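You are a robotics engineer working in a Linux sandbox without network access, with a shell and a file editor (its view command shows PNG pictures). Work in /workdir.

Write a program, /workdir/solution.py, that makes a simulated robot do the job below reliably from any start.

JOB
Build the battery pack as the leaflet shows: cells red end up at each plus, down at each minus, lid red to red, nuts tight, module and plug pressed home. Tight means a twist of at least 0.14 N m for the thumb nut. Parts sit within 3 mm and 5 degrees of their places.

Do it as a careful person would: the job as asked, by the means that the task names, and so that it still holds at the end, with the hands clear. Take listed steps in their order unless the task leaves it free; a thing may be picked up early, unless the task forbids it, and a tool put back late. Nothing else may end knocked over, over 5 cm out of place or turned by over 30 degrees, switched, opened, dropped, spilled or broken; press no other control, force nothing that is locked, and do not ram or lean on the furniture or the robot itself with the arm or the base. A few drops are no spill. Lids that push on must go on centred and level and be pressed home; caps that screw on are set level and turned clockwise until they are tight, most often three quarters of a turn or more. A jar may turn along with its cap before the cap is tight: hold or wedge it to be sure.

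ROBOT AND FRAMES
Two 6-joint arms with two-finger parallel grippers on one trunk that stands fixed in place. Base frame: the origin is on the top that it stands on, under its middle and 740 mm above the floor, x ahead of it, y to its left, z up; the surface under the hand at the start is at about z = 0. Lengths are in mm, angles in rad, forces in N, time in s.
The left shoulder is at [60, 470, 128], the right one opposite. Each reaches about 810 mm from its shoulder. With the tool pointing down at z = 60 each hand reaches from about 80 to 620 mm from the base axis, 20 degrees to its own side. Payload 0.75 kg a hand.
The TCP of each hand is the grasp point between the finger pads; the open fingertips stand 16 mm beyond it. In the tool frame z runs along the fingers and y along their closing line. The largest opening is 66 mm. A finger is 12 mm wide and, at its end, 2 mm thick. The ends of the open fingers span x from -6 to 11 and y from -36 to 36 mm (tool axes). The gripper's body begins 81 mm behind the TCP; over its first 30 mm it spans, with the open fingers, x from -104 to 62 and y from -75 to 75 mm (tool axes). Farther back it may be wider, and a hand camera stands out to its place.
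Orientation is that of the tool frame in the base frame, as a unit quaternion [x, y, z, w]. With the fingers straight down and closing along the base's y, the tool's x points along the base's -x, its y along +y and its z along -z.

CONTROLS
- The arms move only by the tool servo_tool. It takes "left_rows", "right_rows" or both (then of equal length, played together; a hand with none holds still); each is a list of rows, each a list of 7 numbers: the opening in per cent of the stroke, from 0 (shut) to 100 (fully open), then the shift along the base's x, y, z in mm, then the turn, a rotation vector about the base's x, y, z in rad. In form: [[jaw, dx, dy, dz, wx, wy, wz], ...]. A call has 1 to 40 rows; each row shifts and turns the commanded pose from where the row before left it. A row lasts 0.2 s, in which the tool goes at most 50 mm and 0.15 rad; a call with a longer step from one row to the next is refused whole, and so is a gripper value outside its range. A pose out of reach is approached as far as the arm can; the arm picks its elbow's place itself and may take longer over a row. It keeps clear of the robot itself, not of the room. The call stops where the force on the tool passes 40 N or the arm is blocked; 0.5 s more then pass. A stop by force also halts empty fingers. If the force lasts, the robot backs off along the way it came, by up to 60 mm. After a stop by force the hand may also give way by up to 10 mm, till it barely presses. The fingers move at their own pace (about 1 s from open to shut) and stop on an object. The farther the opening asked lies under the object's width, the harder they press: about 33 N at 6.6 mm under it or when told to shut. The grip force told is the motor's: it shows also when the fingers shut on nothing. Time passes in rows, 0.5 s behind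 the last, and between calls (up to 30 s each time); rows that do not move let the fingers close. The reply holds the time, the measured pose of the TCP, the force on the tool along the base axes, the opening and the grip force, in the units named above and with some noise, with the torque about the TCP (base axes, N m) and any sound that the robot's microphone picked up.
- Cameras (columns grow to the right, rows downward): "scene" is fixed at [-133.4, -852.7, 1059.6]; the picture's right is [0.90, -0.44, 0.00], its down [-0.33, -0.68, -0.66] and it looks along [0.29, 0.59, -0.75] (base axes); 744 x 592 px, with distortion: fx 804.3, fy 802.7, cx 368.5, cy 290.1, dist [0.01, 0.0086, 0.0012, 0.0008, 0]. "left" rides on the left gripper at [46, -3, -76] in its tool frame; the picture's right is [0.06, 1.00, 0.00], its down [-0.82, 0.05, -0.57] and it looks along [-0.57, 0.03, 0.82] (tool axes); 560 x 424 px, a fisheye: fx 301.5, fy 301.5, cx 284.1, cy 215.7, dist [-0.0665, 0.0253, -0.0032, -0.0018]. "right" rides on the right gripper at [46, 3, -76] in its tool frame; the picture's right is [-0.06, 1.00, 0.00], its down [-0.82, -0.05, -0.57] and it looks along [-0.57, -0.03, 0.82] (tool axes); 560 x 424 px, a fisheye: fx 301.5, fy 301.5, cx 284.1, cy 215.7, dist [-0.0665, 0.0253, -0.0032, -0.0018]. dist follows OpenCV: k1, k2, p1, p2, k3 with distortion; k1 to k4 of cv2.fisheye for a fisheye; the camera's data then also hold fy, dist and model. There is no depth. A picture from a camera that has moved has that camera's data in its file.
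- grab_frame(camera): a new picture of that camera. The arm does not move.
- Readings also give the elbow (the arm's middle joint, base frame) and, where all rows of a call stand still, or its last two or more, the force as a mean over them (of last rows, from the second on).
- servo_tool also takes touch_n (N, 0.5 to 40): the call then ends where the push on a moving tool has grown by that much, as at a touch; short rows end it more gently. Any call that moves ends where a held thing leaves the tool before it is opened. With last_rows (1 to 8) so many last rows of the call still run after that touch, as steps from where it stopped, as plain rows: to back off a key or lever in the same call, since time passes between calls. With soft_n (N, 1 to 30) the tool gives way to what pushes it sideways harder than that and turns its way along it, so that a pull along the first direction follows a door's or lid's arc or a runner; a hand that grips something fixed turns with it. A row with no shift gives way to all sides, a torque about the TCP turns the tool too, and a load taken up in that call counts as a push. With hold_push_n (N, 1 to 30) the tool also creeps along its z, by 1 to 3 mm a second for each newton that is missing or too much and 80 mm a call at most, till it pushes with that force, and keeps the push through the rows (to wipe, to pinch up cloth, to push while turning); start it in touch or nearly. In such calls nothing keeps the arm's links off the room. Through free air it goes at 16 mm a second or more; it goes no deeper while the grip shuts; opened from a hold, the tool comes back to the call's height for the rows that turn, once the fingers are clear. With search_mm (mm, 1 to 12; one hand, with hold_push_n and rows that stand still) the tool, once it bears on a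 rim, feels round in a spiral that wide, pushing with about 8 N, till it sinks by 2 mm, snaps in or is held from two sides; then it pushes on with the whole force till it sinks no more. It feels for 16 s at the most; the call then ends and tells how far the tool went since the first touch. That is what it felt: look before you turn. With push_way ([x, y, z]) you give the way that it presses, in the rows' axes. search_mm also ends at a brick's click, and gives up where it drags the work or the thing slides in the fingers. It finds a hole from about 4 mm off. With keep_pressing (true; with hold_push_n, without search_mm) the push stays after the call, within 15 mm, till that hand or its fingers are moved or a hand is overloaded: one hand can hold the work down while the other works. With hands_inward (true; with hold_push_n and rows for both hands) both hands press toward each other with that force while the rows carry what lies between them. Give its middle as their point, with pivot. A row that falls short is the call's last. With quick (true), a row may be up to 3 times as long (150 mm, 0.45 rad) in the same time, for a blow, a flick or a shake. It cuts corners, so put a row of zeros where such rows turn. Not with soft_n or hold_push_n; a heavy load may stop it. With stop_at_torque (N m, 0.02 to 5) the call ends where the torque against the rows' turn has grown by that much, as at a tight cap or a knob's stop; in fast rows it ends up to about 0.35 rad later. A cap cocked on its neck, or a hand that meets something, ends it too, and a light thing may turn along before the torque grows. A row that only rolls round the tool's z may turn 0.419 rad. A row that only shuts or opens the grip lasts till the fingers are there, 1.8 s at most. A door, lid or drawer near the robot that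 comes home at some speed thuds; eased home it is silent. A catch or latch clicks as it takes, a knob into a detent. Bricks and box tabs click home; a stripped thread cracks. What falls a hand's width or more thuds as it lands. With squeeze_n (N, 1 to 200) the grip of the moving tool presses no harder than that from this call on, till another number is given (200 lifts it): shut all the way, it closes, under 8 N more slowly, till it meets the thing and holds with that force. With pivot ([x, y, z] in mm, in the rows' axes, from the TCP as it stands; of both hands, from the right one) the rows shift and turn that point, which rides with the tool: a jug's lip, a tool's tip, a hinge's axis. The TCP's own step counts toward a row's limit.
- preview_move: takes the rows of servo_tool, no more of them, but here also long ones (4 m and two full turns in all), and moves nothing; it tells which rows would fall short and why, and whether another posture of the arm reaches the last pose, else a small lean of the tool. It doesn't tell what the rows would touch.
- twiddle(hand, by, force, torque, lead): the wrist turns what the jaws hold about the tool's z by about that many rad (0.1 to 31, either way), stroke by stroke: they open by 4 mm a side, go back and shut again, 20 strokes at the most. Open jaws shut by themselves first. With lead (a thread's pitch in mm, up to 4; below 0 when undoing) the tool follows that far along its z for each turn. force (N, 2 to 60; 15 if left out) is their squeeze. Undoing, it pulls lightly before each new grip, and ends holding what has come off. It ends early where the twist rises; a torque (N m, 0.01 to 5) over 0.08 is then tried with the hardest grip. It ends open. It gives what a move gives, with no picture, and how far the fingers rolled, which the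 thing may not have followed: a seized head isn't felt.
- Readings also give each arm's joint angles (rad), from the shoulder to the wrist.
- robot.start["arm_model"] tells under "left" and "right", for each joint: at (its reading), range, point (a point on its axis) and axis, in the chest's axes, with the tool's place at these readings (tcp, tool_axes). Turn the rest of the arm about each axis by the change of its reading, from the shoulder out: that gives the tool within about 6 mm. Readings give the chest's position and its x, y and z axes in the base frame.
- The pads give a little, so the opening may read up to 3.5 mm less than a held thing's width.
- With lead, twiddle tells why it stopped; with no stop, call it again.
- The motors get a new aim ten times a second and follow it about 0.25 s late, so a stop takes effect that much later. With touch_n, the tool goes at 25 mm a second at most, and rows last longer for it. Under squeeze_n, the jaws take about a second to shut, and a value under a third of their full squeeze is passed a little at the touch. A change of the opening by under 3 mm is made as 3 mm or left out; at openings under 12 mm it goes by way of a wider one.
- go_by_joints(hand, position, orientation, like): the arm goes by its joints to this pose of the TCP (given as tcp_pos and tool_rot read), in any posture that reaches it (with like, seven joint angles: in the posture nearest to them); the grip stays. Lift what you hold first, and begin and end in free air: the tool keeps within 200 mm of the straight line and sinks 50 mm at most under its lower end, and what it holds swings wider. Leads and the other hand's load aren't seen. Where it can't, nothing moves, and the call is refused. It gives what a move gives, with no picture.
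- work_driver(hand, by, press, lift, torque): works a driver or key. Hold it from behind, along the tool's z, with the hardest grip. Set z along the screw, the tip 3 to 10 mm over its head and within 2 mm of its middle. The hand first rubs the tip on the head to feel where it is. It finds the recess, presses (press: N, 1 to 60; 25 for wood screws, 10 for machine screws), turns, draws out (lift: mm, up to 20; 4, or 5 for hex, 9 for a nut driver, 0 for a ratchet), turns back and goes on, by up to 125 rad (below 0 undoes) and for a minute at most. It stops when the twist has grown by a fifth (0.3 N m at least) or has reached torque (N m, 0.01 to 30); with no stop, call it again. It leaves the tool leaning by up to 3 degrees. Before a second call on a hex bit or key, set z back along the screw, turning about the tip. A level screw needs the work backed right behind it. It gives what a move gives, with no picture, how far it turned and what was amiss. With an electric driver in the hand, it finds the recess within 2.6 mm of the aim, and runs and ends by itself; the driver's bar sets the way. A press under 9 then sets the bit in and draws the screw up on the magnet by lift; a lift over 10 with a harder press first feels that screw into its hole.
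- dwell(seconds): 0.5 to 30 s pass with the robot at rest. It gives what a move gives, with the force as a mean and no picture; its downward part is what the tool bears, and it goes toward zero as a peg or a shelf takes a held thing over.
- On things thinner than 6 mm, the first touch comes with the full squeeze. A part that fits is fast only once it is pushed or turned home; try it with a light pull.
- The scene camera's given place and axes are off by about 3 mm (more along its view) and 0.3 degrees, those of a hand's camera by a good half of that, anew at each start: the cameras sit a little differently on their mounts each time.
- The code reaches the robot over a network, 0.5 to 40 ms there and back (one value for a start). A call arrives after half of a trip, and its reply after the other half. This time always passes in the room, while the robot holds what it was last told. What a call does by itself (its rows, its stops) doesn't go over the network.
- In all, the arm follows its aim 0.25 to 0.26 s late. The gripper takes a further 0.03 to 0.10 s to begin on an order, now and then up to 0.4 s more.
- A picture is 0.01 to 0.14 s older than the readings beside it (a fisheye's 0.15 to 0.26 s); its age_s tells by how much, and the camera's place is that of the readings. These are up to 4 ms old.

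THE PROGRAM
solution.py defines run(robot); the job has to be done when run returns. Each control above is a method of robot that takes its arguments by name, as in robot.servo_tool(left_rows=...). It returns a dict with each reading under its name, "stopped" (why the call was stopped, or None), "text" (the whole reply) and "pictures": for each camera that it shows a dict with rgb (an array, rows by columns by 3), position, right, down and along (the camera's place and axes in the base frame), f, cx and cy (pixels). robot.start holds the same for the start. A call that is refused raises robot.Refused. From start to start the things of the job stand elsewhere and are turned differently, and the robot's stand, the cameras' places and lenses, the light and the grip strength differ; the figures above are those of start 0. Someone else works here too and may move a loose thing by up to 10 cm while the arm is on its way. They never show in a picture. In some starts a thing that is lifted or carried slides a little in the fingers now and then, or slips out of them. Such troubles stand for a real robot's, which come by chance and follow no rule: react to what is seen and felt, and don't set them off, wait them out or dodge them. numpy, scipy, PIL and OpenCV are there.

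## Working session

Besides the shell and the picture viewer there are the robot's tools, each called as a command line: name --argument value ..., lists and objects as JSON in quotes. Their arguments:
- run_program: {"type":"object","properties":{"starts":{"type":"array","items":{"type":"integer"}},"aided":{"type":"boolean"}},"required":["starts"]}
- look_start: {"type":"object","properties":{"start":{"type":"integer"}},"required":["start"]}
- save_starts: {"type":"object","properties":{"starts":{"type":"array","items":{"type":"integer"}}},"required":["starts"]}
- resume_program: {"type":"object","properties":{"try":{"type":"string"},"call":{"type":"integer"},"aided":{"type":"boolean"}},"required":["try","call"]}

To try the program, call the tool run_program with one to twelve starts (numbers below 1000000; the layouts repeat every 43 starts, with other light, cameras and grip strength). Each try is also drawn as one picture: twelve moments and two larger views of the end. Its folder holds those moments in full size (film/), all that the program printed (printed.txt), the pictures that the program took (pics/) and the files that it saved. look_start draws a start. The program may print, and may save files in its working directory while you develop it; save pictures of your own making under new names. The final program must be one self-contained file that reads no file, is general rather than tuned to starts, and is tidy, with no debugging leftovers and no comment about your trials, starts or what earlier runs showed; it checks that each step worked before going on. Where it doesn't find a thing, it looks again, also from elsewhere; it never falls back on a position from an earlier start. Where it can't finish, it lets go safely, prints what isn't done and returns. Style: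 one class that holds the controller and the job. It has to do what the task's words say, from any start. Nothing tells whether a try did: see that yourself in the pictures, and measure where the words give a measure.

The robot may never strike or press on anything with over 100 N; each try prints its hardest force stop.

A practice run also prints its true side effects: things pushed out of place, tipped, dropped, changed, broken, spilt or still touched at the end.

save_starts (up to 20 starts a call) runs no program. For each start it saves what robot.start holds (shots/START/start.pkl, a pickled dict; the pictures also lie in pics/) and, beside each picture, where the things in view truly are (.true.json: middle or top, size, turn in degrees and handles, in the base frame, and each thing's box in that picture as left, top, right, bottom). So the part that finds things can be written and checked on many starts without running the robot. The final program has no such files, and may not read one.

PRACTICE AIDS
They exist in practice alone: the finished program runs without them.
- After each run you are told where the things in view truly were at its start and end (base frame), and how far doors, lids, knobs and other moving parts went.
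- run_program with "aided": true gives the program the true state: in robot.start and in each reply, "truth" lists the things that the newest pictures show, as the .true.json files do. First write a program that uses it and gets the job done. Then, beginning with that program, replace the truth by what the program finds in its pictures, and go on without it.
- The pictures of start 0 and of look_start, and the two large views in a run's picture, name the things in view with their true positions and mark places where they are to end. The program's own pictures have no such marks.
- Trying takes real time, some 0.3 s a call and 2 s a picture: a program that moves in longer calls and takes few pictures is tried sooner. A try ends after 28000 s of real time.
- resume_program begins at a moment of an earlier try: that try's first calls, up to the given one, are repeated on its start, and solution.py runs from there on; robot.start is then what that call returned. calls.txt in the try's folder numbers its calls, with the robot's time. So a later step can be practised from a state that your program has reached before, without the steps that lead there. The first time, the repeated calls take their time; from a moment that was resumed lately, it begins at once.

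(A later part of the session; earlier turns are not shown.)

run_program --starts '[193,210,211,212,213,214,215,216,217,218,219,220]'

```text
start 193: the program ran to its end; ended at 1398 s after 683 calls; force stops 0; side effects: none; picture: runs/066_start193/film.png
truly, at the start (base frame, mm): cell cradle middle [299.0, 63.0, 45.0], turned 159.0 degrees; teal cell middle [207.0, 226.0, 38.0], turned -113.0 degrees; teal cell middle [185.0, 276.0, 38.0], turned -63.0 degrees; teal cell middle [155.0, 207.0, 38.0], turned -13.0 degrees; teal cell middle [170.0, 242.0, 38.0], turned 37.0 degrees; teal cell middle [310.0, 260.0, 9.0], turned -53.0 degrees; teal cell middle [192.0, 191.0, 38.0], turned 137.0 degrees; yellow cell spacer middle [95.0, 7.0, 6.0], turned -101.0 degrees; contact lid middle [185.0, -131.0, 10.0], turned -87.0 degrees; thumb nut middle [271.0, -171.0, 8.0], turned 92.0 degrees; thumb nut middle [369.0, -113.0, 8.0], turned -42.0 degrees; blue protection module middle [290.0, 374.0, 9.0], turned -18.0 degrees; orange link plug middle [440.0, -201.0, 6.0], turned -79.0 degrees; battery pack leaflet middle [537.0, 96.0, 133.0], turned -95.0 degrees; cell stand middle [188.0, 234.0, 10.0], turned -113.0 degrees
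truly, at the end (base frame, mm): cell cradle middle [297.0, 62.0, 45.0], turned 156.0 degrees; teal cell middle [308.0, 58.0, 42.0], turned -158.0 degrees; teal cell middle [348.0, 40.0, 42.0], turned 122.0 degrees; teal cell middle [287.0, 67.0, 42.0], turned 127.0 degrees; teal cell middle [328.0, 49.0, 42.0], turned -174.0 degrees; yellow cell spacer middle [298.0, 63.0, 69.0], turned 156.0 degrees; contact lid middle [298.0, 63.0, 84.0], turned 157.0 degrees; thumb nut middle [370.0, 31.0, 93.0], turned 99.0 degrees; thumb nut middle [225.0, 94.0, 93.0], turned -59.0 degrees; blue protection module middle [317.0, 54.0, 95.0], turned 156.0 degrees; orange link plug middle [264.0, 77.0, 102.0], turned 156.0 degrees; cell stand middle [188.0, 234.0, 10.0], turned -113.0 degrees

start 210: the program ran to its end; ended at 1337 s after 658 calls; force stops 0; side effects: none; picture: runs/066_start210/film.png
truly, at the start (base frame, mm): cell cradle middle [313.0, -89.0, 45.0], turned -93.0 degrees; teal cell middle [296.0, 104.0, 38.0], turned -97.0 degrees; teal cell middle [261.0, 147.0, 38.0], turned -47.0 degrees; teal cell middle [129.0, 79.0, 9.0], turned 0.0 degrees; teal cell middle [256.0, 109.0, 38.0], turned 53.0 degrees; teal cell middle [301.0, 142.0, 38.0], turned 103.0 degrees; teal cell middle [291.0, 66.0, 38.0], turned 153.0 degrees; yellow cell spacer middle [106.0, -111.0, 6.0], turned 115.0 degrees; contact lid middle [213.0, -266.0, 10.0], turned -82.0 degrees; thumb nut middle [365.0, -253.0, 8.0], turned 14.0 degrees; thumb nut middle [312.0, -283.0, 8.0], turned 167.0 degrees; blue protection module middle [245.0, 210.0, 9.0], turned 33.0 degrees; orange link plug middle [263.0, -467.0, 6.0], turned -40.0 degrees; cell stand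 middle [276.0, 107.0, 10.0], turned -97.0 degrees; battery pack leaflet middle [535.0, 25.0, 133.0], turned -104.0 degrees
truly, at the end (base frame, mm): cell cradle middle [316.0, -92.0, 45.0], turned -96.0 degrees; teal cell middle [318.0, -81.0, 42.0], turned -51.0 degrees; teal cell middle [311.0, -147.0, 42.0], turned -31.0 degrees; teal cell middle [313.0, -124.0, 42.0], turned -109.0 degrees; teal cell middle [316.0, -103.0, 42.0], turned 54.0 degrees; teal cell middle [322.0, -37.0, 42.0], turned 143.0 degrees; teal cell middle [320.0, -59.0, 42.0], turned 124.0 degrees; yellow cell spacer middle [316.0, -92.0, 69.0], turned -96.0 degrees; contact lid middle [316.0, -92.0, 84.0], turned -96.0 degrees; thumb nut middle [309.0, -171.0, 93.0], turned 69.0 degrees; thumb nut middle [324.0, -13.0, 93.0], turned 143.0 degrees; blue protection module middle [318.0, -70.0, 95.0], turned -96.0 degrees; orange link plug middle [313.0, -128.0, 102.0], turned 84.0 degrees; cell stand middle [273.0, 108.0, 10.0], turned -96.0 degrees

start 211: the program ran to its end; ended at 1267 s after 615 calls; force stops 0; side effects: none; picture: runs/066_start211/film.png
truly, at the start (base frame, mm): cell cradle middle [139.0, 151.0, 45.0], turned -21.0 degrees; teal cell middle [336.0, 306.0, 38.0], turned -83.0 degrees; teal cell middle [292.0, 339.0, 38.0], turned -33.0 degrees; teal cell middle [197.0, 361.0, 9.0], turned -117.0 degrees; teal cell middle [297.0, 301.0, 38.0], turned 67.0 degrees; teal cell middle [371.0, 427.0, 9.0], turned -130.0 degrees; teal cell middle [341.0, 268.0, 38.0], turned 167.0 degrees; yellow cell spacer middle [143.0, -78.0, 6.0], turned 35.0 degrees; contact lid middle [286.0, -79.0, 10.0], turned -95.0 degrees; thumb nut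 middle [288.0, 81.0, 8.0], turned -155.0 degrees; thumb nut middle [394.0, -46.0, 8.0], turned 30.0 degrees; blue protection module middle [230.0, 447.0, 9.0], turned 111.0 degrees; orange link plug middle [252.0, -201.0, 6.0], turned 111.0 degrees; cell stand middle [317.0, 303.0, 10.0], turned -83.0 degrees; battery pack leaflet middle [556.0, 211.0, 133.0], turned -83.0 degrees
truly, at the end (base frame, mm): cell cradle middle [138.0, 150.0, 45.0], turned -22.0 degrees; teal cell middle [87.0, 171.0, 42.0], turned -157.0 degrees; teal cell middle [189.0, 129.0, 42.0], turned -32.0 degrees; teal cell middle [168.0, 138.0, 42.0], turned -21.0 degrees; teal cell middle [148.0, 146.0, 42.0], turned 127.0 degrees; teal cell middle [127.0, 155.0, 42.0], turned -74.0 degrees; teal cell middle [107.0, 162.0, 42.0], turned -177.0 degrees; yellow cell spacer middle [138.0, 150.0, 69.0], turned 157.0 degrees; contact lid middle [138.0, 150.0, 84.0], turned -22.0 degrees; thumb nut middle [65.0, 180.0, 93.0], turned 108.0 degrees; thumb nut middle [211.0, 121.0, 93.0], turned -10.0 degrees; blue protection module middle [118.0, 158.0, 95.0], turned -23.0 degrees; orange link plug middle [171.0, 136.0, 102.0], turned 159.0 degrees; cell stand middle [317.0, 303.0, 10.0], turned -83.0 degrees; battery pack leaflet middle [556.0, 211.0, 133.0], turned -83.0 degrees

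start 212: the program ran to its end; ended at 1311 s after 663 calls; force stops 1, the hardest at 40 N; side effects: none; picture: runs/066_start212/film.png
truly, at the start (base frame, mm): cell cradle middle [124.0, -5.0, 45.0], turned 95.0 degrees; teal cell middle [351.0, 301.0, 38.0], turned -70.0 degrees; teal cell middle [300.0, 323.0, 38.0], turned -20.0 degrees; teal cell middle [327.0, 251.0, 38.0], turned 30.0 degrees; teal cell middle [313.0, 287.0, 38.0], turned 80.0 degrees; teal cell middle [338.0, 336.0, 38.0], turned 130.0 degrees; teal cell middle [364.0, 265.0, 38.0], turned -180.0 degrees; yellow cell spacer middle [137.0, -244.0, 6.0], turned -103.0 degrees; contact lid middle [230.0, -94.0, 10.0], turned -87.0 degrees; thumb nut middle [367.0, 25.0, 8.0], turned 60.0 degrees; thumb nut middle [414.0, -104.0, 8.0], turned 136.0 degrees; blue protection module middle [373.0, 406.0, 9.0], turned -71.0 degrees; orange link plug middle [503.0, -118.0, 6.0], turned 152.0 degrees; cell stand middle [332.0, 294.0, 10.0], turned -70.0 degrees; battery pack leaflet middle [561.0, 156.0, 133.0], turned -90.0 degrees
truly, at the end (base frame, mm): cell cradle middle [126.0, -5.0, 45.0], turned 94.0 degrees; teal cell middle [124.0, 28.0, 42.0], turned 138.0 degrees; teal cell middle [123.0, 50.0, 42.0], turned -81.0 degrees; teal cell middle [130.0, -60.0, 42.0], turned 59.0 degrees; teal cell middle [126.0, 6.0, 42.0], turned 63.0 degrees; teal cell middle [127.0, -16.0, 42.0], turned -21.0 degrees; teal cell middle [128.0, -38.0, 42.0], turned 119.0 degrees; yellow cell spacer middle [127.0, -4.0, 69.0], turned -87.0 degrees; contact lid middle [126.0, -4.0, 84.0], turned 94.0 degrees; thumb nut middle [121.0, 74.0, 93.0], turned -44.0 degrees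; thumb nut middle [131.0, -84.0, 93.0], turned 98.0 degrees; blue protection module middle [128.0, -26.0, 95.0], turned 94.0 degrees; orange link plug middle [124.0, 31.0, 102.0], turned -85.0 degrees; cell stand middle [332.0, 294.0, 10.0], turned -70.0 degrees; battery pack leaflet middle [561.0, 156.0, 133.0], turned -90.0 degrees
Setback: the spacer is not where it was
Setback: the left arm was stopped: stopped in row 2 (left hand): the force on the tool passed its limit at 40 N (the readings are from after the stop); the commanded pose is now the measured one

start 213: the program ran to its end; ended at 1335 s after 660 calls; force stops 0; side effects: none; picture: runs/066_start213/film.png
truly, at the start (base frame, mm): cell cradle middle [223.0, -33.0, 45.0], turned -89.0 degrees; teal cell middle [191.0, 151.0, 38.0], turned -92.0 degrees; teal cell middle [152.0, 190.0, 38.0], turned -42.0 degrees; teal cell middle [150.0, 114.0, 38.0], turned 8.0 degrees; teal cell middle [151.0, 152.0, 38.0], turned 58.0 degrees; teal cell middle [301.0, 116.0, 9.0], turned 0.0 degrees; teal cell middle [190.0, 113.0, 38.0], turned 158.0 degrees; yellow cell spacer middle [115.0, -39.0, 6.0], turned 85.0 degrees; contact lid middle [194.0, -301.0, 10.0], turned -80.0 degrees; thumb nut middle [290.0, -175.0, 8.0], turned -160.0 degrees; thumb nut middle [383.0, -242.0, 8.0], turned -41.0 degrees; blue protection module middle [96.0, 326.0, 9.0], turned -147.0 degrees; orange link plug middle [352.0, -340.0, 6.0], turned 156.0 degrees; battery pack leaflet middle [494.0, 28.0, 133.0], turned -79.0 degrees; cell stand middle [171.0, 152.0, 10.0], turned -92.0 degrees
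truly, at the end (base frame, mm): cell cradle middle [224.0, -28.0, 45.0], turned -87.0 degrees; teal cell middle [224.0, -16.0, 42.0], turned 123.0 degrees; teal cell middle [227.0, -83.0, 42.0], turned -53.0 degrees; teal cell middle [221.0, 27.0, 42.0], turned 58.0 degrees; teal cell middle [225.0, -38.0, 42.0], turned 60.0 degrees; teal cell middle [226.0, -61.0, 42.0], turned 173.0 degrees; teal cell middle [222.0, 5.0, 42.0], turned 148.0 degrees; yellow cell spacer middle [224.0, -27.0, 69.0], turned -87.0 degrees; contact lid middle [224.0, -28.0, 84.0], turned -87.0 degrees; thumb nut middle [228.0, -107.0, 93.0], turned 130.0 degrees; thumb nut middle [220.0, 51.0, 93.0], turned 115.0 degrees; blue protection module middle [223.0, -6.0, 95.0], turned -87.0 degrees; orange link plug middle [226.0, -64.0, 102.0], turned 94.0 degrees; cell stand middle [170.0, 152.0, 10.0], turned -92.0 degrees

start 214: the program ran to its end; ended at 1296 s after 624 calls; force stops 0; side effects: none; picture: runs/066_start214/film.png
truly, at the start (base frame, mm): cell cradle middle [257.0, 81.0, 45.0], turned -86.0 degrees; teal cell middle [295.0, 277.0, 38.0], turned -76.0 degrees; teal cell middle [247.0, 304.0, 38.0], turned -26.0 degrees; teal cell middle [141.0, 142.0, 9.0], turned 74.0 degrees; teal cell middle [257.0, 268.0, 38.0], turned 74.0 degrees; teal cell middle [415.0, 409.0, 9.0], turned -176.0 degrees; teal cell middle [305.0, 241.0, 38.0], turned 174.0 degrees; yellow cell spacer middle [148.0, -43.0, 6.0], turned 103.0 degrees; contact lid middle [258.0, -135.0, 10.0], turned -75.0 degrees; thumb nut middle [354.0, 68.0, 8.0], turned -173.0 degrees; thumb nut middle [386.0, -46.0, 8.0], turned -135.0 degrees; blue protection module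 middle [175.0, 356.0, 9.0], turned -73.0 degrees; orange link plug middle [423.0, -209.0, 6.0], turned 21.0 degrees; cell stand middle [276.0, 273.0, 10.0], turned -76.0 degrees; battery pack leaflet middle [536.0, 95.0, 133.0], turned -96.0 degrees
truly, at the end (base frame, mm): cell cradle middle [259.0, 82.0, 45.0], turned -88.0 degrees; teal cell middle [257.0, 136.0, 42.0], turned 136.0 degrees; teal cell middle [261.0, 27.0, 42.0], turned -68.0 degrees; teal cell middle [260.0, 49.0, 42.0], turned -163.0 degrees; teal cell middle [259.0, 70.0, 42.0], turned 61.0 degrees; teal cell middle [259.0, 93.0, 42.0], turned -104.0 degrees; teal cell middle [258.0, 115.0, 42.0], turned 131.0 degrees; yellow cell spacer middle [258.0, 82.0, 69.0], turned 92.0 degrees; contact lid middle [259.0, 82.0, 84.0], turned -88.0 degrees; thumb nut middle [256.0, 161.0, 93.0], turned 88.0 degrees; thumb nut middle [262.0, 3.0, 93.0], turned 79.0 degrees; blue protection module middle [258.0, 105.0, 95.0], turned -88.0 degrees; orange link plug middle [260.0, 46.0, 102.0], turned 93.0 degrees; cell stand middle [276.0, 273.0, 10.0], turned -76.0 degrees

start 215: the program ran to its end; ended at 1386 s after 730 calls; force stops 0; side effects: none; picture: runs/066_start215/film.png
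truly, at the start (base frame, mm): cell cradle middle [189.0, -118.0, 45.0], turned -142.0 degrees; teal cell middle [322.0, 80.0, 38.0], turned -102.0 degrees; teal cell middle [291.0, 126.0, 38.0], turned -52.0 degrees; teal cell middle [275.0, 51.0, 38.0], turned -2.0 degrees; teal cell middle [283.0, 88.0, 38.0], turned 48.0 degrees; teal cell middle [416.0, 187.0, 9.0], turned 7.0 degrees; teal cell middle [314.0, 43.0, 38.0], turned 148.0 degrees; yellow cell spacer middle [152.0, -316.0, 6.0], turned 172.0 degrees; contact lid middle [302.0, -353.0, 10.0], turned -79.0 degrees; thumb nut middle [352.0, -140.0, 8.0], turned -102.0 degrees; thumb nut middle [327.0, -214.0, 8.0], turned 97.0 degrees; blue protection module middle [121.0, 251.0, 9.0], turned -33.0 degrees; orange link plug middle [393.0, -369.0, 6.0], turned -44.0 degrees; cell stand middle [303.0, 84.0, 10.0], turned -102.0 degrees; battery pack leaflet middle [558.0, -91.0, 133.0], turned -84.0 degrees
truly, at the end (base frame, mm): cell cradle middle [197.0, -131.0, 45.0], turned -144.0 degrees; teal cell middle [206.0, -124.0, 42.0], turned -69.0 degrees; teal cell middle [152.0, -163.0, 42.0], turned -94.0 degrees; teal cell middle [241.0, -99.0, 42.0], turned -178.0 degrees; teal cell middle [188.0, -136.0, 42.0], turned 171.0 degrees; teal cell middle [170.0, -150.0, 42.0], turned 109.0 degrees; teal cell middle [224.0, -111.0, 42.0], turned 106.0 degrees; yellow cell spacer middle [196.0, -131.0, 69.0], turned -145.0 degrees; contact lid middle [197.0, -130.0, 84.0], turned -144.0 degrees; thumb nut middle [261.0, -84.0, 93.0], turned -134.0 degrees; thumb nut middle [133.0, -177.0, 93.0], turned 90.0 degrees; blue protection module middle [214.0, -117.0, 95.0], turned -144.0 degrees;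 orange link plug middle [167.0, -151.0, 102.0], turned -145.0 degrees; cell stand middle [303.0, 84.0, 10.0], turned -102.0 degrees
Setback: the nut is not where it was
Setback: the right arm was stopped: stopped in row 5 (right hand): the held thing left the tool; the commanded pose is now the measured one

start 216: the program ran to its end; ended at 1210 s after 601 calls; force stops 0; side effects: none; picture: runs/066_start216/film.png
truly, at the start (base frame, mm): cell cradle middle [200.0, -100.0, 45.0], turned -177.0 degrees; teal cell middle [258.0, 29.0, 38.0], turned -125.0 degrees; teal cell middle [248.0, 83.0, 38.0], turned -75.0 degrees; teal cell middle [204.0, 21.0, 38.0], turned -25.0 degrees; teal cell middle [226.0, 52.0, 38.0], turned 25.0 degrees; teal cell middle [204.0, 167.0, 9.0], turned 87.0 degrees; teal cell middle [236.0, -2.0, 38.0], turned 125.0 degrees; yellow cell spacer middle [85.0, -253.0, 6.0], turned -137.0 degrees; contact lid middle [265.0, -348.0, 10.0], turned -114.0 degrees; thumb nut middle [368.0, -69.0, 8.0], turned 21.0 degrees; thumb nut middle [381.0, -160.0, 8.0], turned 61.0 degrees; blue protection module middle [93.0, 305.0, 9.0], turned -17.0 degrees; orange link plug middle [357.0, -276.0, 6.0], turned 13.0 degrees; cell stand middle [242.0, 40.0, 10.0], turned -125.0 degrees; battery pack leaflet middle [549.0, -174.0, 133.0], turned -95.0 degrees
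truly, at the end (base frame, mm): cell cradle middle [200.0, -104.0, 45.0], turned -178.0 degrees; teal cell middle [255.0, -102.0, 42.0], turned -133.0 degrees; teal cell middle [145.0, -106.0, 42.0], turned -142.0 degrees; teal cell middle [211.0, -104.0, 42.0], turned 147.0 degrees; teal cell middle [189.0, -104.0, 42.0], turned -28.0 degrees; teal cell middle [168.0, -105.0, 42.0], turned 148.0 degrees; teal cell middle [233.0, -103.0, 42.0], turned 57.0 degrees; yellow cell spacer middle [200.0, -104.0, 69.0], turned -178.0 degrees; contact lid middle [200.0, -104.0, 84.0], turned -177.0 degrees; thumb nut middle [121.0, -107.0, 93.0], turned 29.0 degrees; thumb nut middle [279.0, -101.0, 93.0], turned 23.0 degrees; blue protection module middle [222.0, -103.0, 95.0], turned -177.0 degrees; orange link plug middle [164.0, -106.0, 102.0], turned -178.0 degrees; battery pack leaflet middle [549.0, -174.0, 133.0], turned -95.0 degrees

start 217: the program ran to its end; ended at 1377 s after 671 calls; force stops 0; side effects: none; picture: runs/066_start217/film.png
truly, at the start (base frame, mm): 
truly, at the end (base frame, mm): cell cradle middle [363.0, 105.0, 45.0], turned 86.0 degrees; teal cell middle [365.0, 138.0, 42.0], turned 131.0 degrees; teal cell middle [361.0, 72.0, 42.0], turned -43.0 degrees; teal cell middle [360.0, 50.0, 42.0], turned 51.0 degrees; teal cell middle [367.0, 160.0, 42.0], turned 71.0 degrees; teal cell middle [362.0, 94.0, 42.0], turned -29.0 degrees; teal cell middle [364.0, 116.0, 42.0], turned 141.0 degrees; yellow cell spacer middle [363.0, 105.0, 69.0], turned -94.0 degrees; contact lid middle [363.0, 105.0, 84.0], turned 86.0 degrees; thumb nut middle [358.0, 26.0, 93.0], turned 61.0 degrees; thumb nut middle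 [368.0, 184.0, 93.0], turned 15.0 degrees; blue protection module middle [362.0, 84.0, 95.0], turned 86.0 degrees; orange link plug middle [365.0, 142.0, 102.0], turned -94.0 degrees; cell stand middle [228.0, 142.0, 10.0], turned -56.0 degrees

start 218: the program ran to its end; ended at 1441 s after 703 calls; force stops 0; side effects: none; picture: runs/066_start218/film.png
truly, at the start (base frame, mm): cell cradle middle [184.0, -7.0, 45.0], turned -169.0 degrees; teal cell middle [97.0, 120.0, 38.0], turned -130.0 degrees; teal cell middle [90.0, 175.0, 38.0], turned -80.0 degrees; teal cell middle [66.0, 146.0, 38.0], turned 20.0 degrees; teal cell middle [196.0, 341.0, 9.0], turned -158.0 degrees; teal cell middle [72.0, 91.0, 38.0], turned 120.0 degrees; yellow cell spacer middle [28.0, -227.0, 6.0], turned 96.0 degrees; contact lid middle [191.0, -201.0, 10.0], turned -95.0 degrees; thumb nut middle [261.0, -185.0, 8.0], turned 4.0 degrees; thumb nut middle [289.0, -118.0, 8.0], turned -99.0 degrees; blue protection module middle [267.0, 276.0, 9.0], turned -169.0 degrees; orange link plug middle [240.0, -114.0, 6.0], turned -4.0 degrees; battery pack leaflet middle [480.0, 143.0, 133.0], turned -100.0 degrees; cell stand middle [81.0, 133.0, 10.0], turned -130.0 degrees
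truly, at the end (base frame, mm): cell cradle middle [184.0, -9.0, 45.0], turned -169.0 degrees; teal cell middle [238.0, 1.0, 42.0], turned -124.0 degrees; teal cell middle [130.0, -19.0, 42.0], turned -164.0 degrees; teal cell middle [195.0, -7.0, 42.0], turned 156.0 degrees; teal cell middle [173.0, -11.0, 42.0], turned 161.0 degrees; teal cell middle [152.0, -15.0, 42.0], turned -6.0 degrees; teal cell middle [216.0, -3.0, 42.0], turned -144.0 degrees; yellow cell spacer middle [184.0, -9.0, 69.0], turned 11.0 degrees; contact lid middle [184.0, -9.0, 84.0], turned -169.0 degrees; thumb nut middle [262.0, 6.0, 93.0], turned -26.0 degrees; thumb nut middle [106.0, -24.0, 93.0], turned -39.0 degrees; blue protection module middle [205.0, -5.0, 95.0], turned -170.0 degrees; orange link plug middle [148.0, -16.0, 102.0], turned -170.0 degrees; battery pack leaflet middle [480.0, 143.0, 133.0], turned -100.0 degrees
Setback: the right arm was stopped: stopped in row 12 (right hand): the held thing left the tool; the commanded pose is now the measured one
Setback: the right arm was stopped: stopped in row 10 (right hand): the held thing left the tool; the commanded pose is now the measured one
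Setback: the right arm was stopped: stopped in row 10 (right hand): the held thing left the tool; the commanded pose is now the measured one

start 219: the program ran to its end; ended at 1458 s after 719 calls; force stops 0; side effects: none; picture: runs/066_start219/film.png
truly, at the start (base frame, mm): cell cradle middle [246.0, 34.0, 45.0], turned -90.0 degrees; teal cell middle [184.0, 251.0, 38.0], turned -65.0 degrees; teal cell middle [131.0, 268.0, 38.0], turned -15.0 degrees; teal cell middle [164.0, 200.0, 38.0], turned 35.0 degrees; teal cell middle [148.0, 234.0, 38.0], turned 85.0 degrees; teal cell middle [289.0, 329.0, 9.0], turned 11.0 degrees; teal cell middle [200.0, 217.0, 38.0], turned -175.0 degrees; yellow cell spacer middle [119.0, -115.0, 6.0], turned -44.0 degrees; contact lid middle [282.0, -250.0, 10.0], turned -81.0 degrees; thumb nut middle [324.0, -80.0, 8.0], turned 117.0 degrees; thumb nut middle [340.0, -219.0, 8.0], turned -103.0 degrees; blue protection module middle [287.0, 454.0, 9.0], turned 109.0 degrees; orange link plug middle [464.0, -217.0, 6.0], turned -162.0 degrees; cell stand middle [166.0, 243.0, 10.0], turned -65.0 degrees; battery pack leaflet middle [550.0, 44.0, 133.0], turned -94.0 degrees
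truly, at the end (base frame, mm): cell cradle middle [246.0, 34.0, 45.0], turned -90.0 degrees; teal cell middle [246.0, 45.0, 42.0], turned 143.0 degrees; teal cell middle [245.0, 66.0, 42.0], turned -40.0 degrees; teal cell middle [245.0, 89.0, 42.0], turned 55.0 degrees; teal cell middle [245.0, -21.0, 42.0], turned 57.0 degrees; teal cell middle [245.0, 1.0, 42.0], turned -146.0 degrees; teal cell middle [245.0, 23.0, 42.0], turned 145.0 degrees; yellow cell spacer middle [245.0, 34.0, 69.0], turned 89.0 degrees; contact lid middle [246.0, 34.0, 84.0], turned -90.0 degrees; thumb nut middle [245.0, -45.0, 93.0], turned 150.0 degrees; thumb nut middle [246.0, 113.0, 93.0], turned -133.0 degrees; blue protection module middle [246.0, 57.0, 95.0], turned -90.0 degrees; orange link plug middle [246.0, -2.0, 102.0], turned 91.0 degrees; cell stand middle [166.0, 243.0, 10.0], turned -65.0 degrees

start 220: the program ran to its end; ended at 1411 s after 720 calls; force stops 0; side effects: none; picture: runs/066_start220/film.png
truly, at the start (base frame, mm): cell cradle middle [229.0, -11.0, 45.0], turned 39.0 degrees; teal cell middle [177.0, 232.0, 38.0], turned -105.0 degrees; teal cell middle [149.0, 279.0, 38.0], turned -55.0 degrees; teal cell middle [246.0, 163.0, 9.0], turned 73.0 degrees; teal cell middle [139.0, 242.0, 38.0], turned 45.0 degrees; teal cell middle [187.0, 268.0, 38.0], turned 95.0 degrees; teal cell middle [167.0, 195.0, 38.0], turned 145.0 degrees; yellow cell spacer middle [27.0, -161.0, 6.0], turned -92.0 degrees; contact lid middle [293.0, -288.0, 10.0], turned -50.0 degrees; thumb nut middle [399.0, -74.0, 8.0], turned -21.0 degrees; thumb nut middle [408.0, -133.0, 8.0], turned -155.0 degrees; blue protection module middle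 [326.0, 205.0, 9.0], turned -46.0 degrees; orange link plug middle [426.0, -282.0, 6.0], turned 143.0 degrees; battery pack leaflet middle [552.0, 9.0, 133.0], turned -86.0 degrees; cell stand middle [158.0, 237.0, 10.0], turned -105.0 degrees
truly, at the end (base frame, mm): cell cradle middle [229.0, -11.0, 45.0], turned 39.0 degrees; teal cell middle [221.0, -18.0, 42.0], turned -114.0 degrees; teal cell middle [272.0, 24.0, 42.0], turned 45.0 degrees; teal cell middle [255.0, 10.0, 42.0], turned 48.0 degrees; teal cell middle [238.0, -4.0, 42.0], turned 7.0 degrees; teal cell middle [187.0, -45.0, 42.0], turned -76.0 degrees; teal cell middle [204.0, -32.0, 42.0], turned 65.0 degrees; yellow cell spacer middle [230.0, -11.0, 69.0], turned -141.0 degrees; contact lid middle [230.0, -11.0, 84.0], turned 39.0 degrees; thumb nut middle [168.0, -61.0, 93.0], turned -37.0 degrees; thumb nut middle [291.0, 39.0, 93.0], turned -51.0 degrees; blue protection module middle [213.0, -25.0, 95.0], turned 39.0 degrees; orange link plug middle [258.0, 12.0, 102.0], turned -142.0 degrees; cell stand middle [158.0, 237.0, 10.0], turned -105.0 degrees
Setback: the spacer is not where it was
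```

```bash
cd /workdir/runs; ls 066_start212 066_start212/film; grep -n -i "stopp" 066_start212/calls.txt | head; sed -n 1,12p 066_start212/calls.txt; ls 066_start212/pics | grep png | sort -n | tr '\n' ' '; grep -n -i "stopp" 066_start218/calls.txt | head
```

```text
066_start212:
calls.txt
film
film.png
pics
printed.txt
solution.py

066_start212/film:
00_0s.png
01_36s.png
02_95s.png
03_141s.png
04_209s.png
05_299s.png
06_449s.png
07_632s.png
08_780s.png
09_911s.png
10_1142s.png
11_1311s.png
1 0.9 s go_by_joints
2 6.6 s servo_tool
3 7.3 s go_by_joints
4 14.7 s servo_tool
5 14.7 s grab_frame
6 25.2 s servo_tool
7 25.2 s grab_frame
8 30.7 s servo_tool
9 35.9 s servo_tool
10 35.9 s grab_frame
11 42.8 s servo_tool
12 42.8 s grab_frame
000_left.png 000_right.png 000_scene.png 007_scene.png 010_left.png 015_right.png 018_right.png 024_left.png 026_left.png 032_left.png 035_left.png 039_left.png 049_left.png 056_left.png 061_left.png 066_left.png 068_left.png 075_left.png 079_left.png 084_left.png 091_left.png 095_left.png 100_left.png 102_left.png 108_left.png 112_left.png 115_left.png 122_left.png 126_left.png 130_left.png 132_left.png 137_left.png 140_left.png 146_left.png 155_left.png 161_left.png 165_left.png 168_left.png 171_left.png 176_left.png 178_left.png 182_left.png 189_left.png 194_left.png 197_left.png 199_left.png 205_left.png 207_left.png 213_left.png 220_left.png 225_left.png 230_left.png 233_right.png 237_right.png 242_scene.png 245_right.png 248_right.png 250_right.png 256_right.png 258_right.png 260_right.png 267_right.png 275_right.png 279_right.png 284_right.png 286_right.png 291_right.png 295_right.png 297_right.png 303_right.png 307_right.png 312_left.png 316_right.png 319_right.png 321_right.png 329_right.png 331_right.png 333_right.png 339_right.png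 342_right.png 348_right.png 352_right.png 356_right.png 359_right.png 367_right.png 376_right.png 384_right.png 391_right.png 399_right.png 406_right.png 414_right.png 448_right.png 459_right.png 472_right.png 477_left.png 479_left.png 485_left.png 487_left.png 489_left.png 497_left.png 501_left.png 505_left.png 509_left.png 516_left.png 523_left.png 531_left.png 540_left.png 547_left.png 555_left.png 564_left.png 596_left.png 606_left.png 609_left.png 612_left.png 614_left.png 619_left.png 623_left.png 625_left.png 636_left.png 638_left.png 644_left.png 652_left.png 656_right.png 660_right.png 662_right.png 667_right.png 669_right.png 671_right.png 676_right.png 680_left.png 682_left.png 687_left.png 690_left.png 692_left.png 704_left.png 717_left.png 
```

View /workdir/runs/066_start212/film.png

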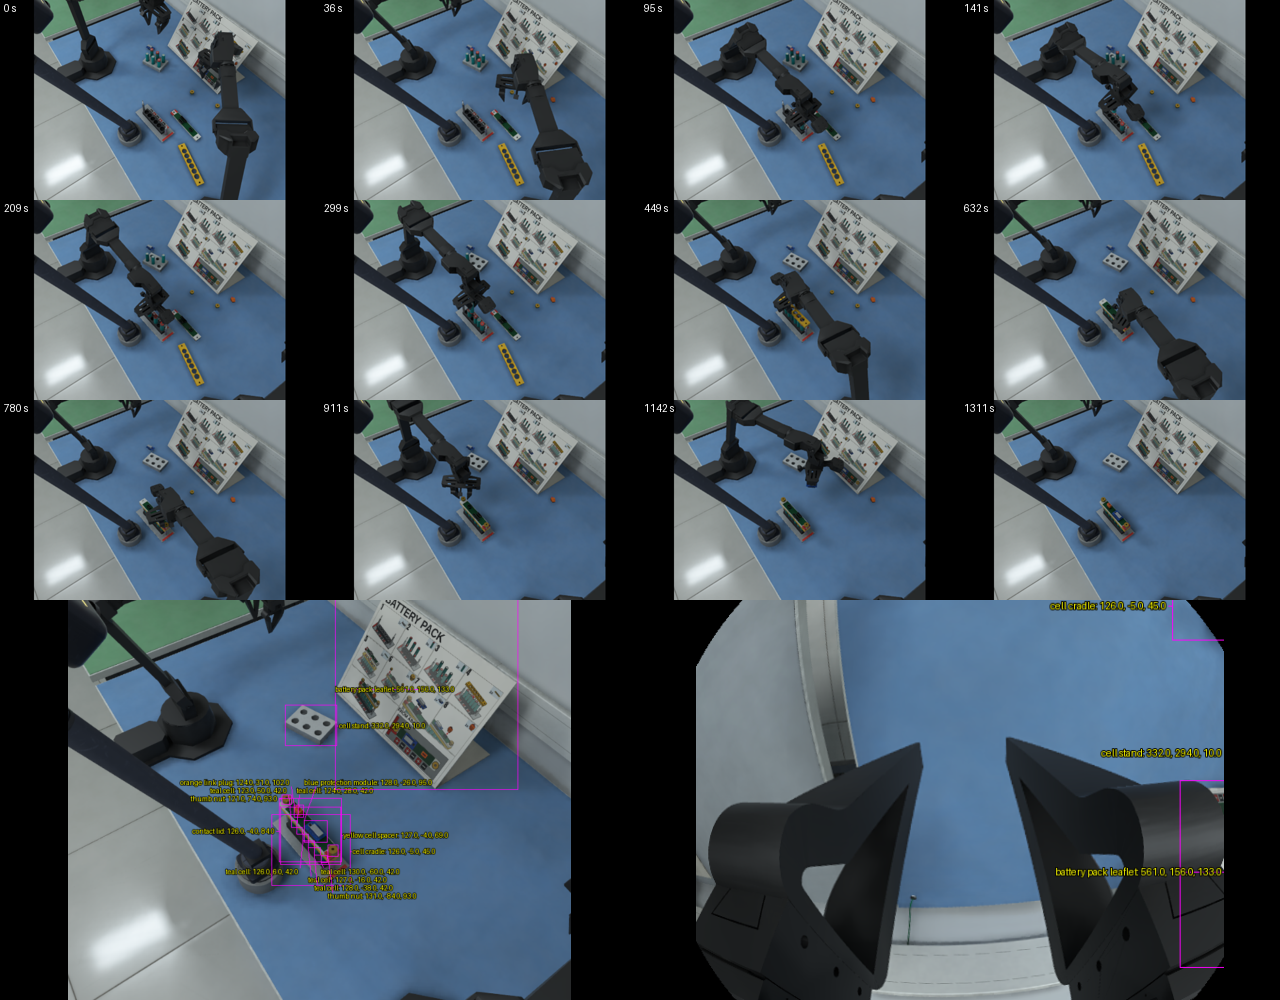

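```bash
cd /workdir/runs; grep -n go_by 066_start212/calls.txt; echo; grep -n go_by 066_start218/calls.txt; echo;  grep -n go_by 066_start215/calls.txt; sed -n '610,640p' 066_start212/calls.txt; cat ../dev/src/55_motion.py
```

```text
1:1 0.9 s go_by_joints
3:3 7.3 s go_by_joints
202:202 395.6 s go_by_joints
204:204 399.0 s go_by_joints
656:656 1295.4 s go_by_joints
657:657 1296.1 s go_by_joints
661:661 1303.3 s go_by_joints
662:662 1304.0 s go_by_joints

1:1 0.9 s go_by_joints
3:3 8.6 s go_by_joints
198:198 427.6 s go_by_joints
201:201 432.3 s go_by_joints
248:248 524.9 s go_by_joints
251:251 529.3 s go_by_joints
268:268 565.5 s go_by_joints
271:271 570.0 s go_by_joints
701:701 1433.9 s go_by_joints
702:702 1434.6 s go_by_joints

1:1 0.8 s go_by_joints
3:3 9.7 s go_by_joints
254:254 511.3 s go_by_joints
256:256 514.6 s go_by_joints
379:379 759.9 s go_by_joints
382:382 764.2 s go_by_joints
728:728 1380.1 s go_by_joints
729:729 1380.8 s go_by_joints
610 1214.6 s servo_tool
611 1214.6 s grab_frame
612 1219.7 s servo_tool
613 1219.7 s grab_frame
614 1221.9 s servo_tool
615 1221.9 s grab_frame
616 1223.9 s servo_tool
617 1225.0 s servo_tool
618 1226.2 s servo_tool
619 1228.7 s servo_tool
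620 1228.7 s grab_frame
621 1230.2 s servo_tool
622 1237.7 s servo_tool
623 1244.9 s servo_tool
624 1244.9 s grab_frame
625 1247.2 s servo_tool
626 1247.2 s grab_frame
627 1249.3 s servo_tool
628 1251.0 s servo_tool
629 1252.3 s servo_tool
630 1254.8 s servo_tool
631 1254.8 s grab_frame
632 1263.6 s servo_tool
633 1264.6 s servo_tool
634 1264.6 s grab_frame
635 1267.0 s servo_tool
636 1267.0 s grab_frame
637 1270.3 s servo_tool
638 1271.7 s servo_tool
639 1273.0 s servo_tool
640 1274.3 s servo_tool

    # ------------------------------------------------------------ moving

    def call(self, control, **arguments):
        reply = getattr(self.robot, control)(**arguments)
        self.clock = reply["clock"]
        self.snaps += any(line.startswith("heard") and "snap" in line for line in reply["text"].splitlines())
        for hand in self.hands:
            axes = Rotation.from_quat(reply[hand.name + "_tool_rot"]).as_matrix()
            joints = solve_joints(pose(reply[hand.name + "_tcp_pos"] - hand.shoulder, axes))
            if length(joints - hand.joints) > 0.004 or hand.name in str(arguments):
                self.set_joints(hand, joints)
            hand.opening, hand.angles = reply[hand.name + "_grip_width"], reply[hand.name + "_joint angles"]
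            hand.force, hand.torque = (np.array(reply[hand.name + name]) for name in ("_force", "_torque"))
        return reply

    @staticmethod
    def lose_command(hand):
        """After a stop, the arm's commanded pose is known only roughly."""
        hand.command, hand.bias, hand.way = hand.joints + droop(hand.joints), np.zeros(6), np.zeros(6)

    def get_in_step(self, hand):
        """In free air, commands the arm to where it is, so that the commanded pose is known again."""
        self.lose_command(hand)
        tool = pose(hand.shoulder) @ chain(hand.command)[-1]
        with suppress(self.robot.Refused):
            self.call("go_by_joints", hand=hand.name, position=tool[:3, 3].tolist(), like=list(hand.angles),
                      orientation=Rotation.from_matrix(tool[:3, :3]).as_quat().tolist())

    def send(self, hand, aims):
        """Commands these joint angles, one a row."""
        for first in range(0, len(aims), 40):
            batch = aims[first:first + 40]
            tools = np.array([chain(joints)[-1] for joints in (hand.command, *batch)])
            turns = Rotation.from_matrix(tools[1:, :3, :3] @ tools[:-1, :3, :3].transpose(0, 2, 1)).as_rotvec()
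            rows = np.c_[np.full(len(batch), hand.jaw), np.diff(tools[:, :3, 3], axis=0), turns]
            reply = self.call("servo_tool", **{hand.name + "_rows": rows.tolist()})
            hand.command = batch[-1]
            short = "out of reach" in reply["text"]
            if short:
                hand.barred = np.r_[hand.barred, [hand.joints]]
            if short or reply["stopped"]:
                self.lose_command(hand)
                raise Setback(f"the {hand.name} arm was stopped: {reply['stopped'] or 'out of reach'}")

    def learn_play(self, hand, before, way):
        """In free air a joint that has moved trails its command by all its play, any other by no more than that."""
        slack = hand.command - hand.joints - droop(hand.joints) - hand.bias
        moved = (abs(hand.joints - before) > 0.002) & (way != 0)
        turned = moved & (way == -hand.way)
        hand.play = (hand.play + 0.1 * turned * (slack * way - hand.play)).clip(0.4 * PLAY, 2.5 * PLAY)
        hand.bias = hand.bias + slack - np.where(moved, way * hand.play, slack.clip(-hand.play, hand.play))
        hand.way = np.where(moved, way, hand.way)
        if length((chain(hand.joints + hand.bias)[-1] - chain(hand.joints)[-1])[:3, 3]) > 24:
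            self.lose_command(hand)
            raise Setback(f"the {hand.name} arm falls short of its aim")

    def drive(self, hand, path, speed=180.0, free=True):
        """Takes the joints along a path, leading each by its play."""
        before, points = hand.joints, np.array([hand.joints, *path])
        points = np.concatenate([points[:1], *[np.linspace(a, b, 2 + int(length(b - a) / 0.05))[1:]
                                               for a, b in zip(points, points[1:])]])
        tools = np.array([chain(joints)[-1] for joints in points])
        cost = np.maximum.reduce([length(np.diff(tools[:, :3, 3], axis=0)), 330 * abs(np.diff(points, axis=0)).max(1),
                                  330 * length(np.diff(tools[:, :3, :3], axis=0).reshape(-1, 9)) / np.sqrt(2)])
        done = np.r_[0, np.cumsum(cost + 1e-9)]
        stops = np.column_stack([np.interp(ramp(done[-1], speed) * done[-1], done, column) for column in points.T])
        ways = np.sign(np.gradient(stops, axis=0)) * (np.ptp(stops, axis=0) > 0.001)
        aims = [stop + droop(stop) + hand.bias + hand.play * way for stop, way in zip(stops, ways)]
        self.send(hand, np.array([*aims, aims[-1]]))
        if free:
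            self.learn_play(hand, before, ways[-1])

    def glide(self, hand, tool, speed=60.0, free=True):
        """Moves the tool along a straight line."""
        start = self.where(hand)
        way = untwist(inverse(start) @ tool)
        shares = np.linspace(0, 1, 2 + int(length(way[:3]) / 10))[1:]
        path = self.joints_for(hand, np.array([start @ twist(way * share) for share in shares]))
        if (path < JOINT_LOW - 0.2).any() or (abs(path) > 3.04).any():
            raise Setback(f"out of the {hand.name} arm's reach")
        self.drive(hand, path, speed, free)

    def rise(self, hand, height, free=True):
        """Lifts the tool straight up; at the end of its reach the arm draws in as it goes."""
        tools = np.array([raised(self.where(hand), step) for step in np.linspace(0, height, 2 + int(height / 10))[1:]])
        low, high = np.minimum(JOINT_LOW - 0.12, hand.joints), np.maximum(JOINT_HIGH, hand.joints)
        self.drive(hand, self.joints_for(hand, tools, low[2] + hand.error[2] - ELBOW_OFFSET).clip(low, high), 60, free)

    def nudge(self, hand, point, place, speed=25.0, free=True):
        """Brings a point of the tool to a place by a pure shift of the command, which is finer than its turns."""
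        before, now = hand.joints, apply(self.where(hand), point)
        tool, shift = chain(hand.command)[-1], (place - now) @ self.foot(hand)[:3, :3]
        aim, *beside = solve_joints(np.array([pose(shift + step) @ tool for step in (0 * X, X, Y, Z)]))
        centre = aim - droop(before + aim - hand.command) - hand.bias - before
        effect = np.array([apply(self.tool_at(hand, before + (aim - hand.command) / 2 + step), point)
                           for step in 1e-3 * np.r_[np.zeros((1, 6)), np.eye(6)]])
        effect, extra = 1e3 * (effect[1:] - effect[0]), np.zeros(3)
        slack = hand.command - before - droop(before) - hand.bias
        high, low = (hand.play * np.where(side * slack > 0, 1, 0.7) for side in (1, -1))
        for spread in (5, 2, 0.8, 0.3, 0.1):
            tries = extra + spread * self.random.standard_normal((1500, 3))
            pull = centre + tries @ (beside - aim)
            miss = (now + (pull - pull.clip(-low, high)) @ effect - place) * [1, 1, 0.5]
            extra = tries[((miss ** 2).sum(1) + 0.002 * (tries ** 2).sum(1)).argmin()]
        aims = solve_joints(np.array([pose(share * shift + min(1, 2 * share) * extra) @ tool
                                      for share in (*ramp(length(shift), speed)[1:], 1)]))
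        self.send(hand, aims)
        if free:
            self.learn_play(hand, before, np.sign(hand.joints - before))

    def set_jaw(self, hand, opening):
        hand.jaw = float(np.clip(100 * opening / STROKE, 0, 100))
        self.send(hand, np.array([hand.command] * 2))

    def pushing(self, hand, joints, point, force):
        """The command with which the arm stays in this posture while a point of the tool pushes straight down."""
        lever = adjoint(pose(-apply(self.where(hand), point))) @ self.motion(hand)[:, hand.slot][:, :6]
        lead = -force * lever[2] * COMPLIANCE
        return joints + droop(joints) + hand.bias + lead + lead.clip(-hand.play, hand.play)
```

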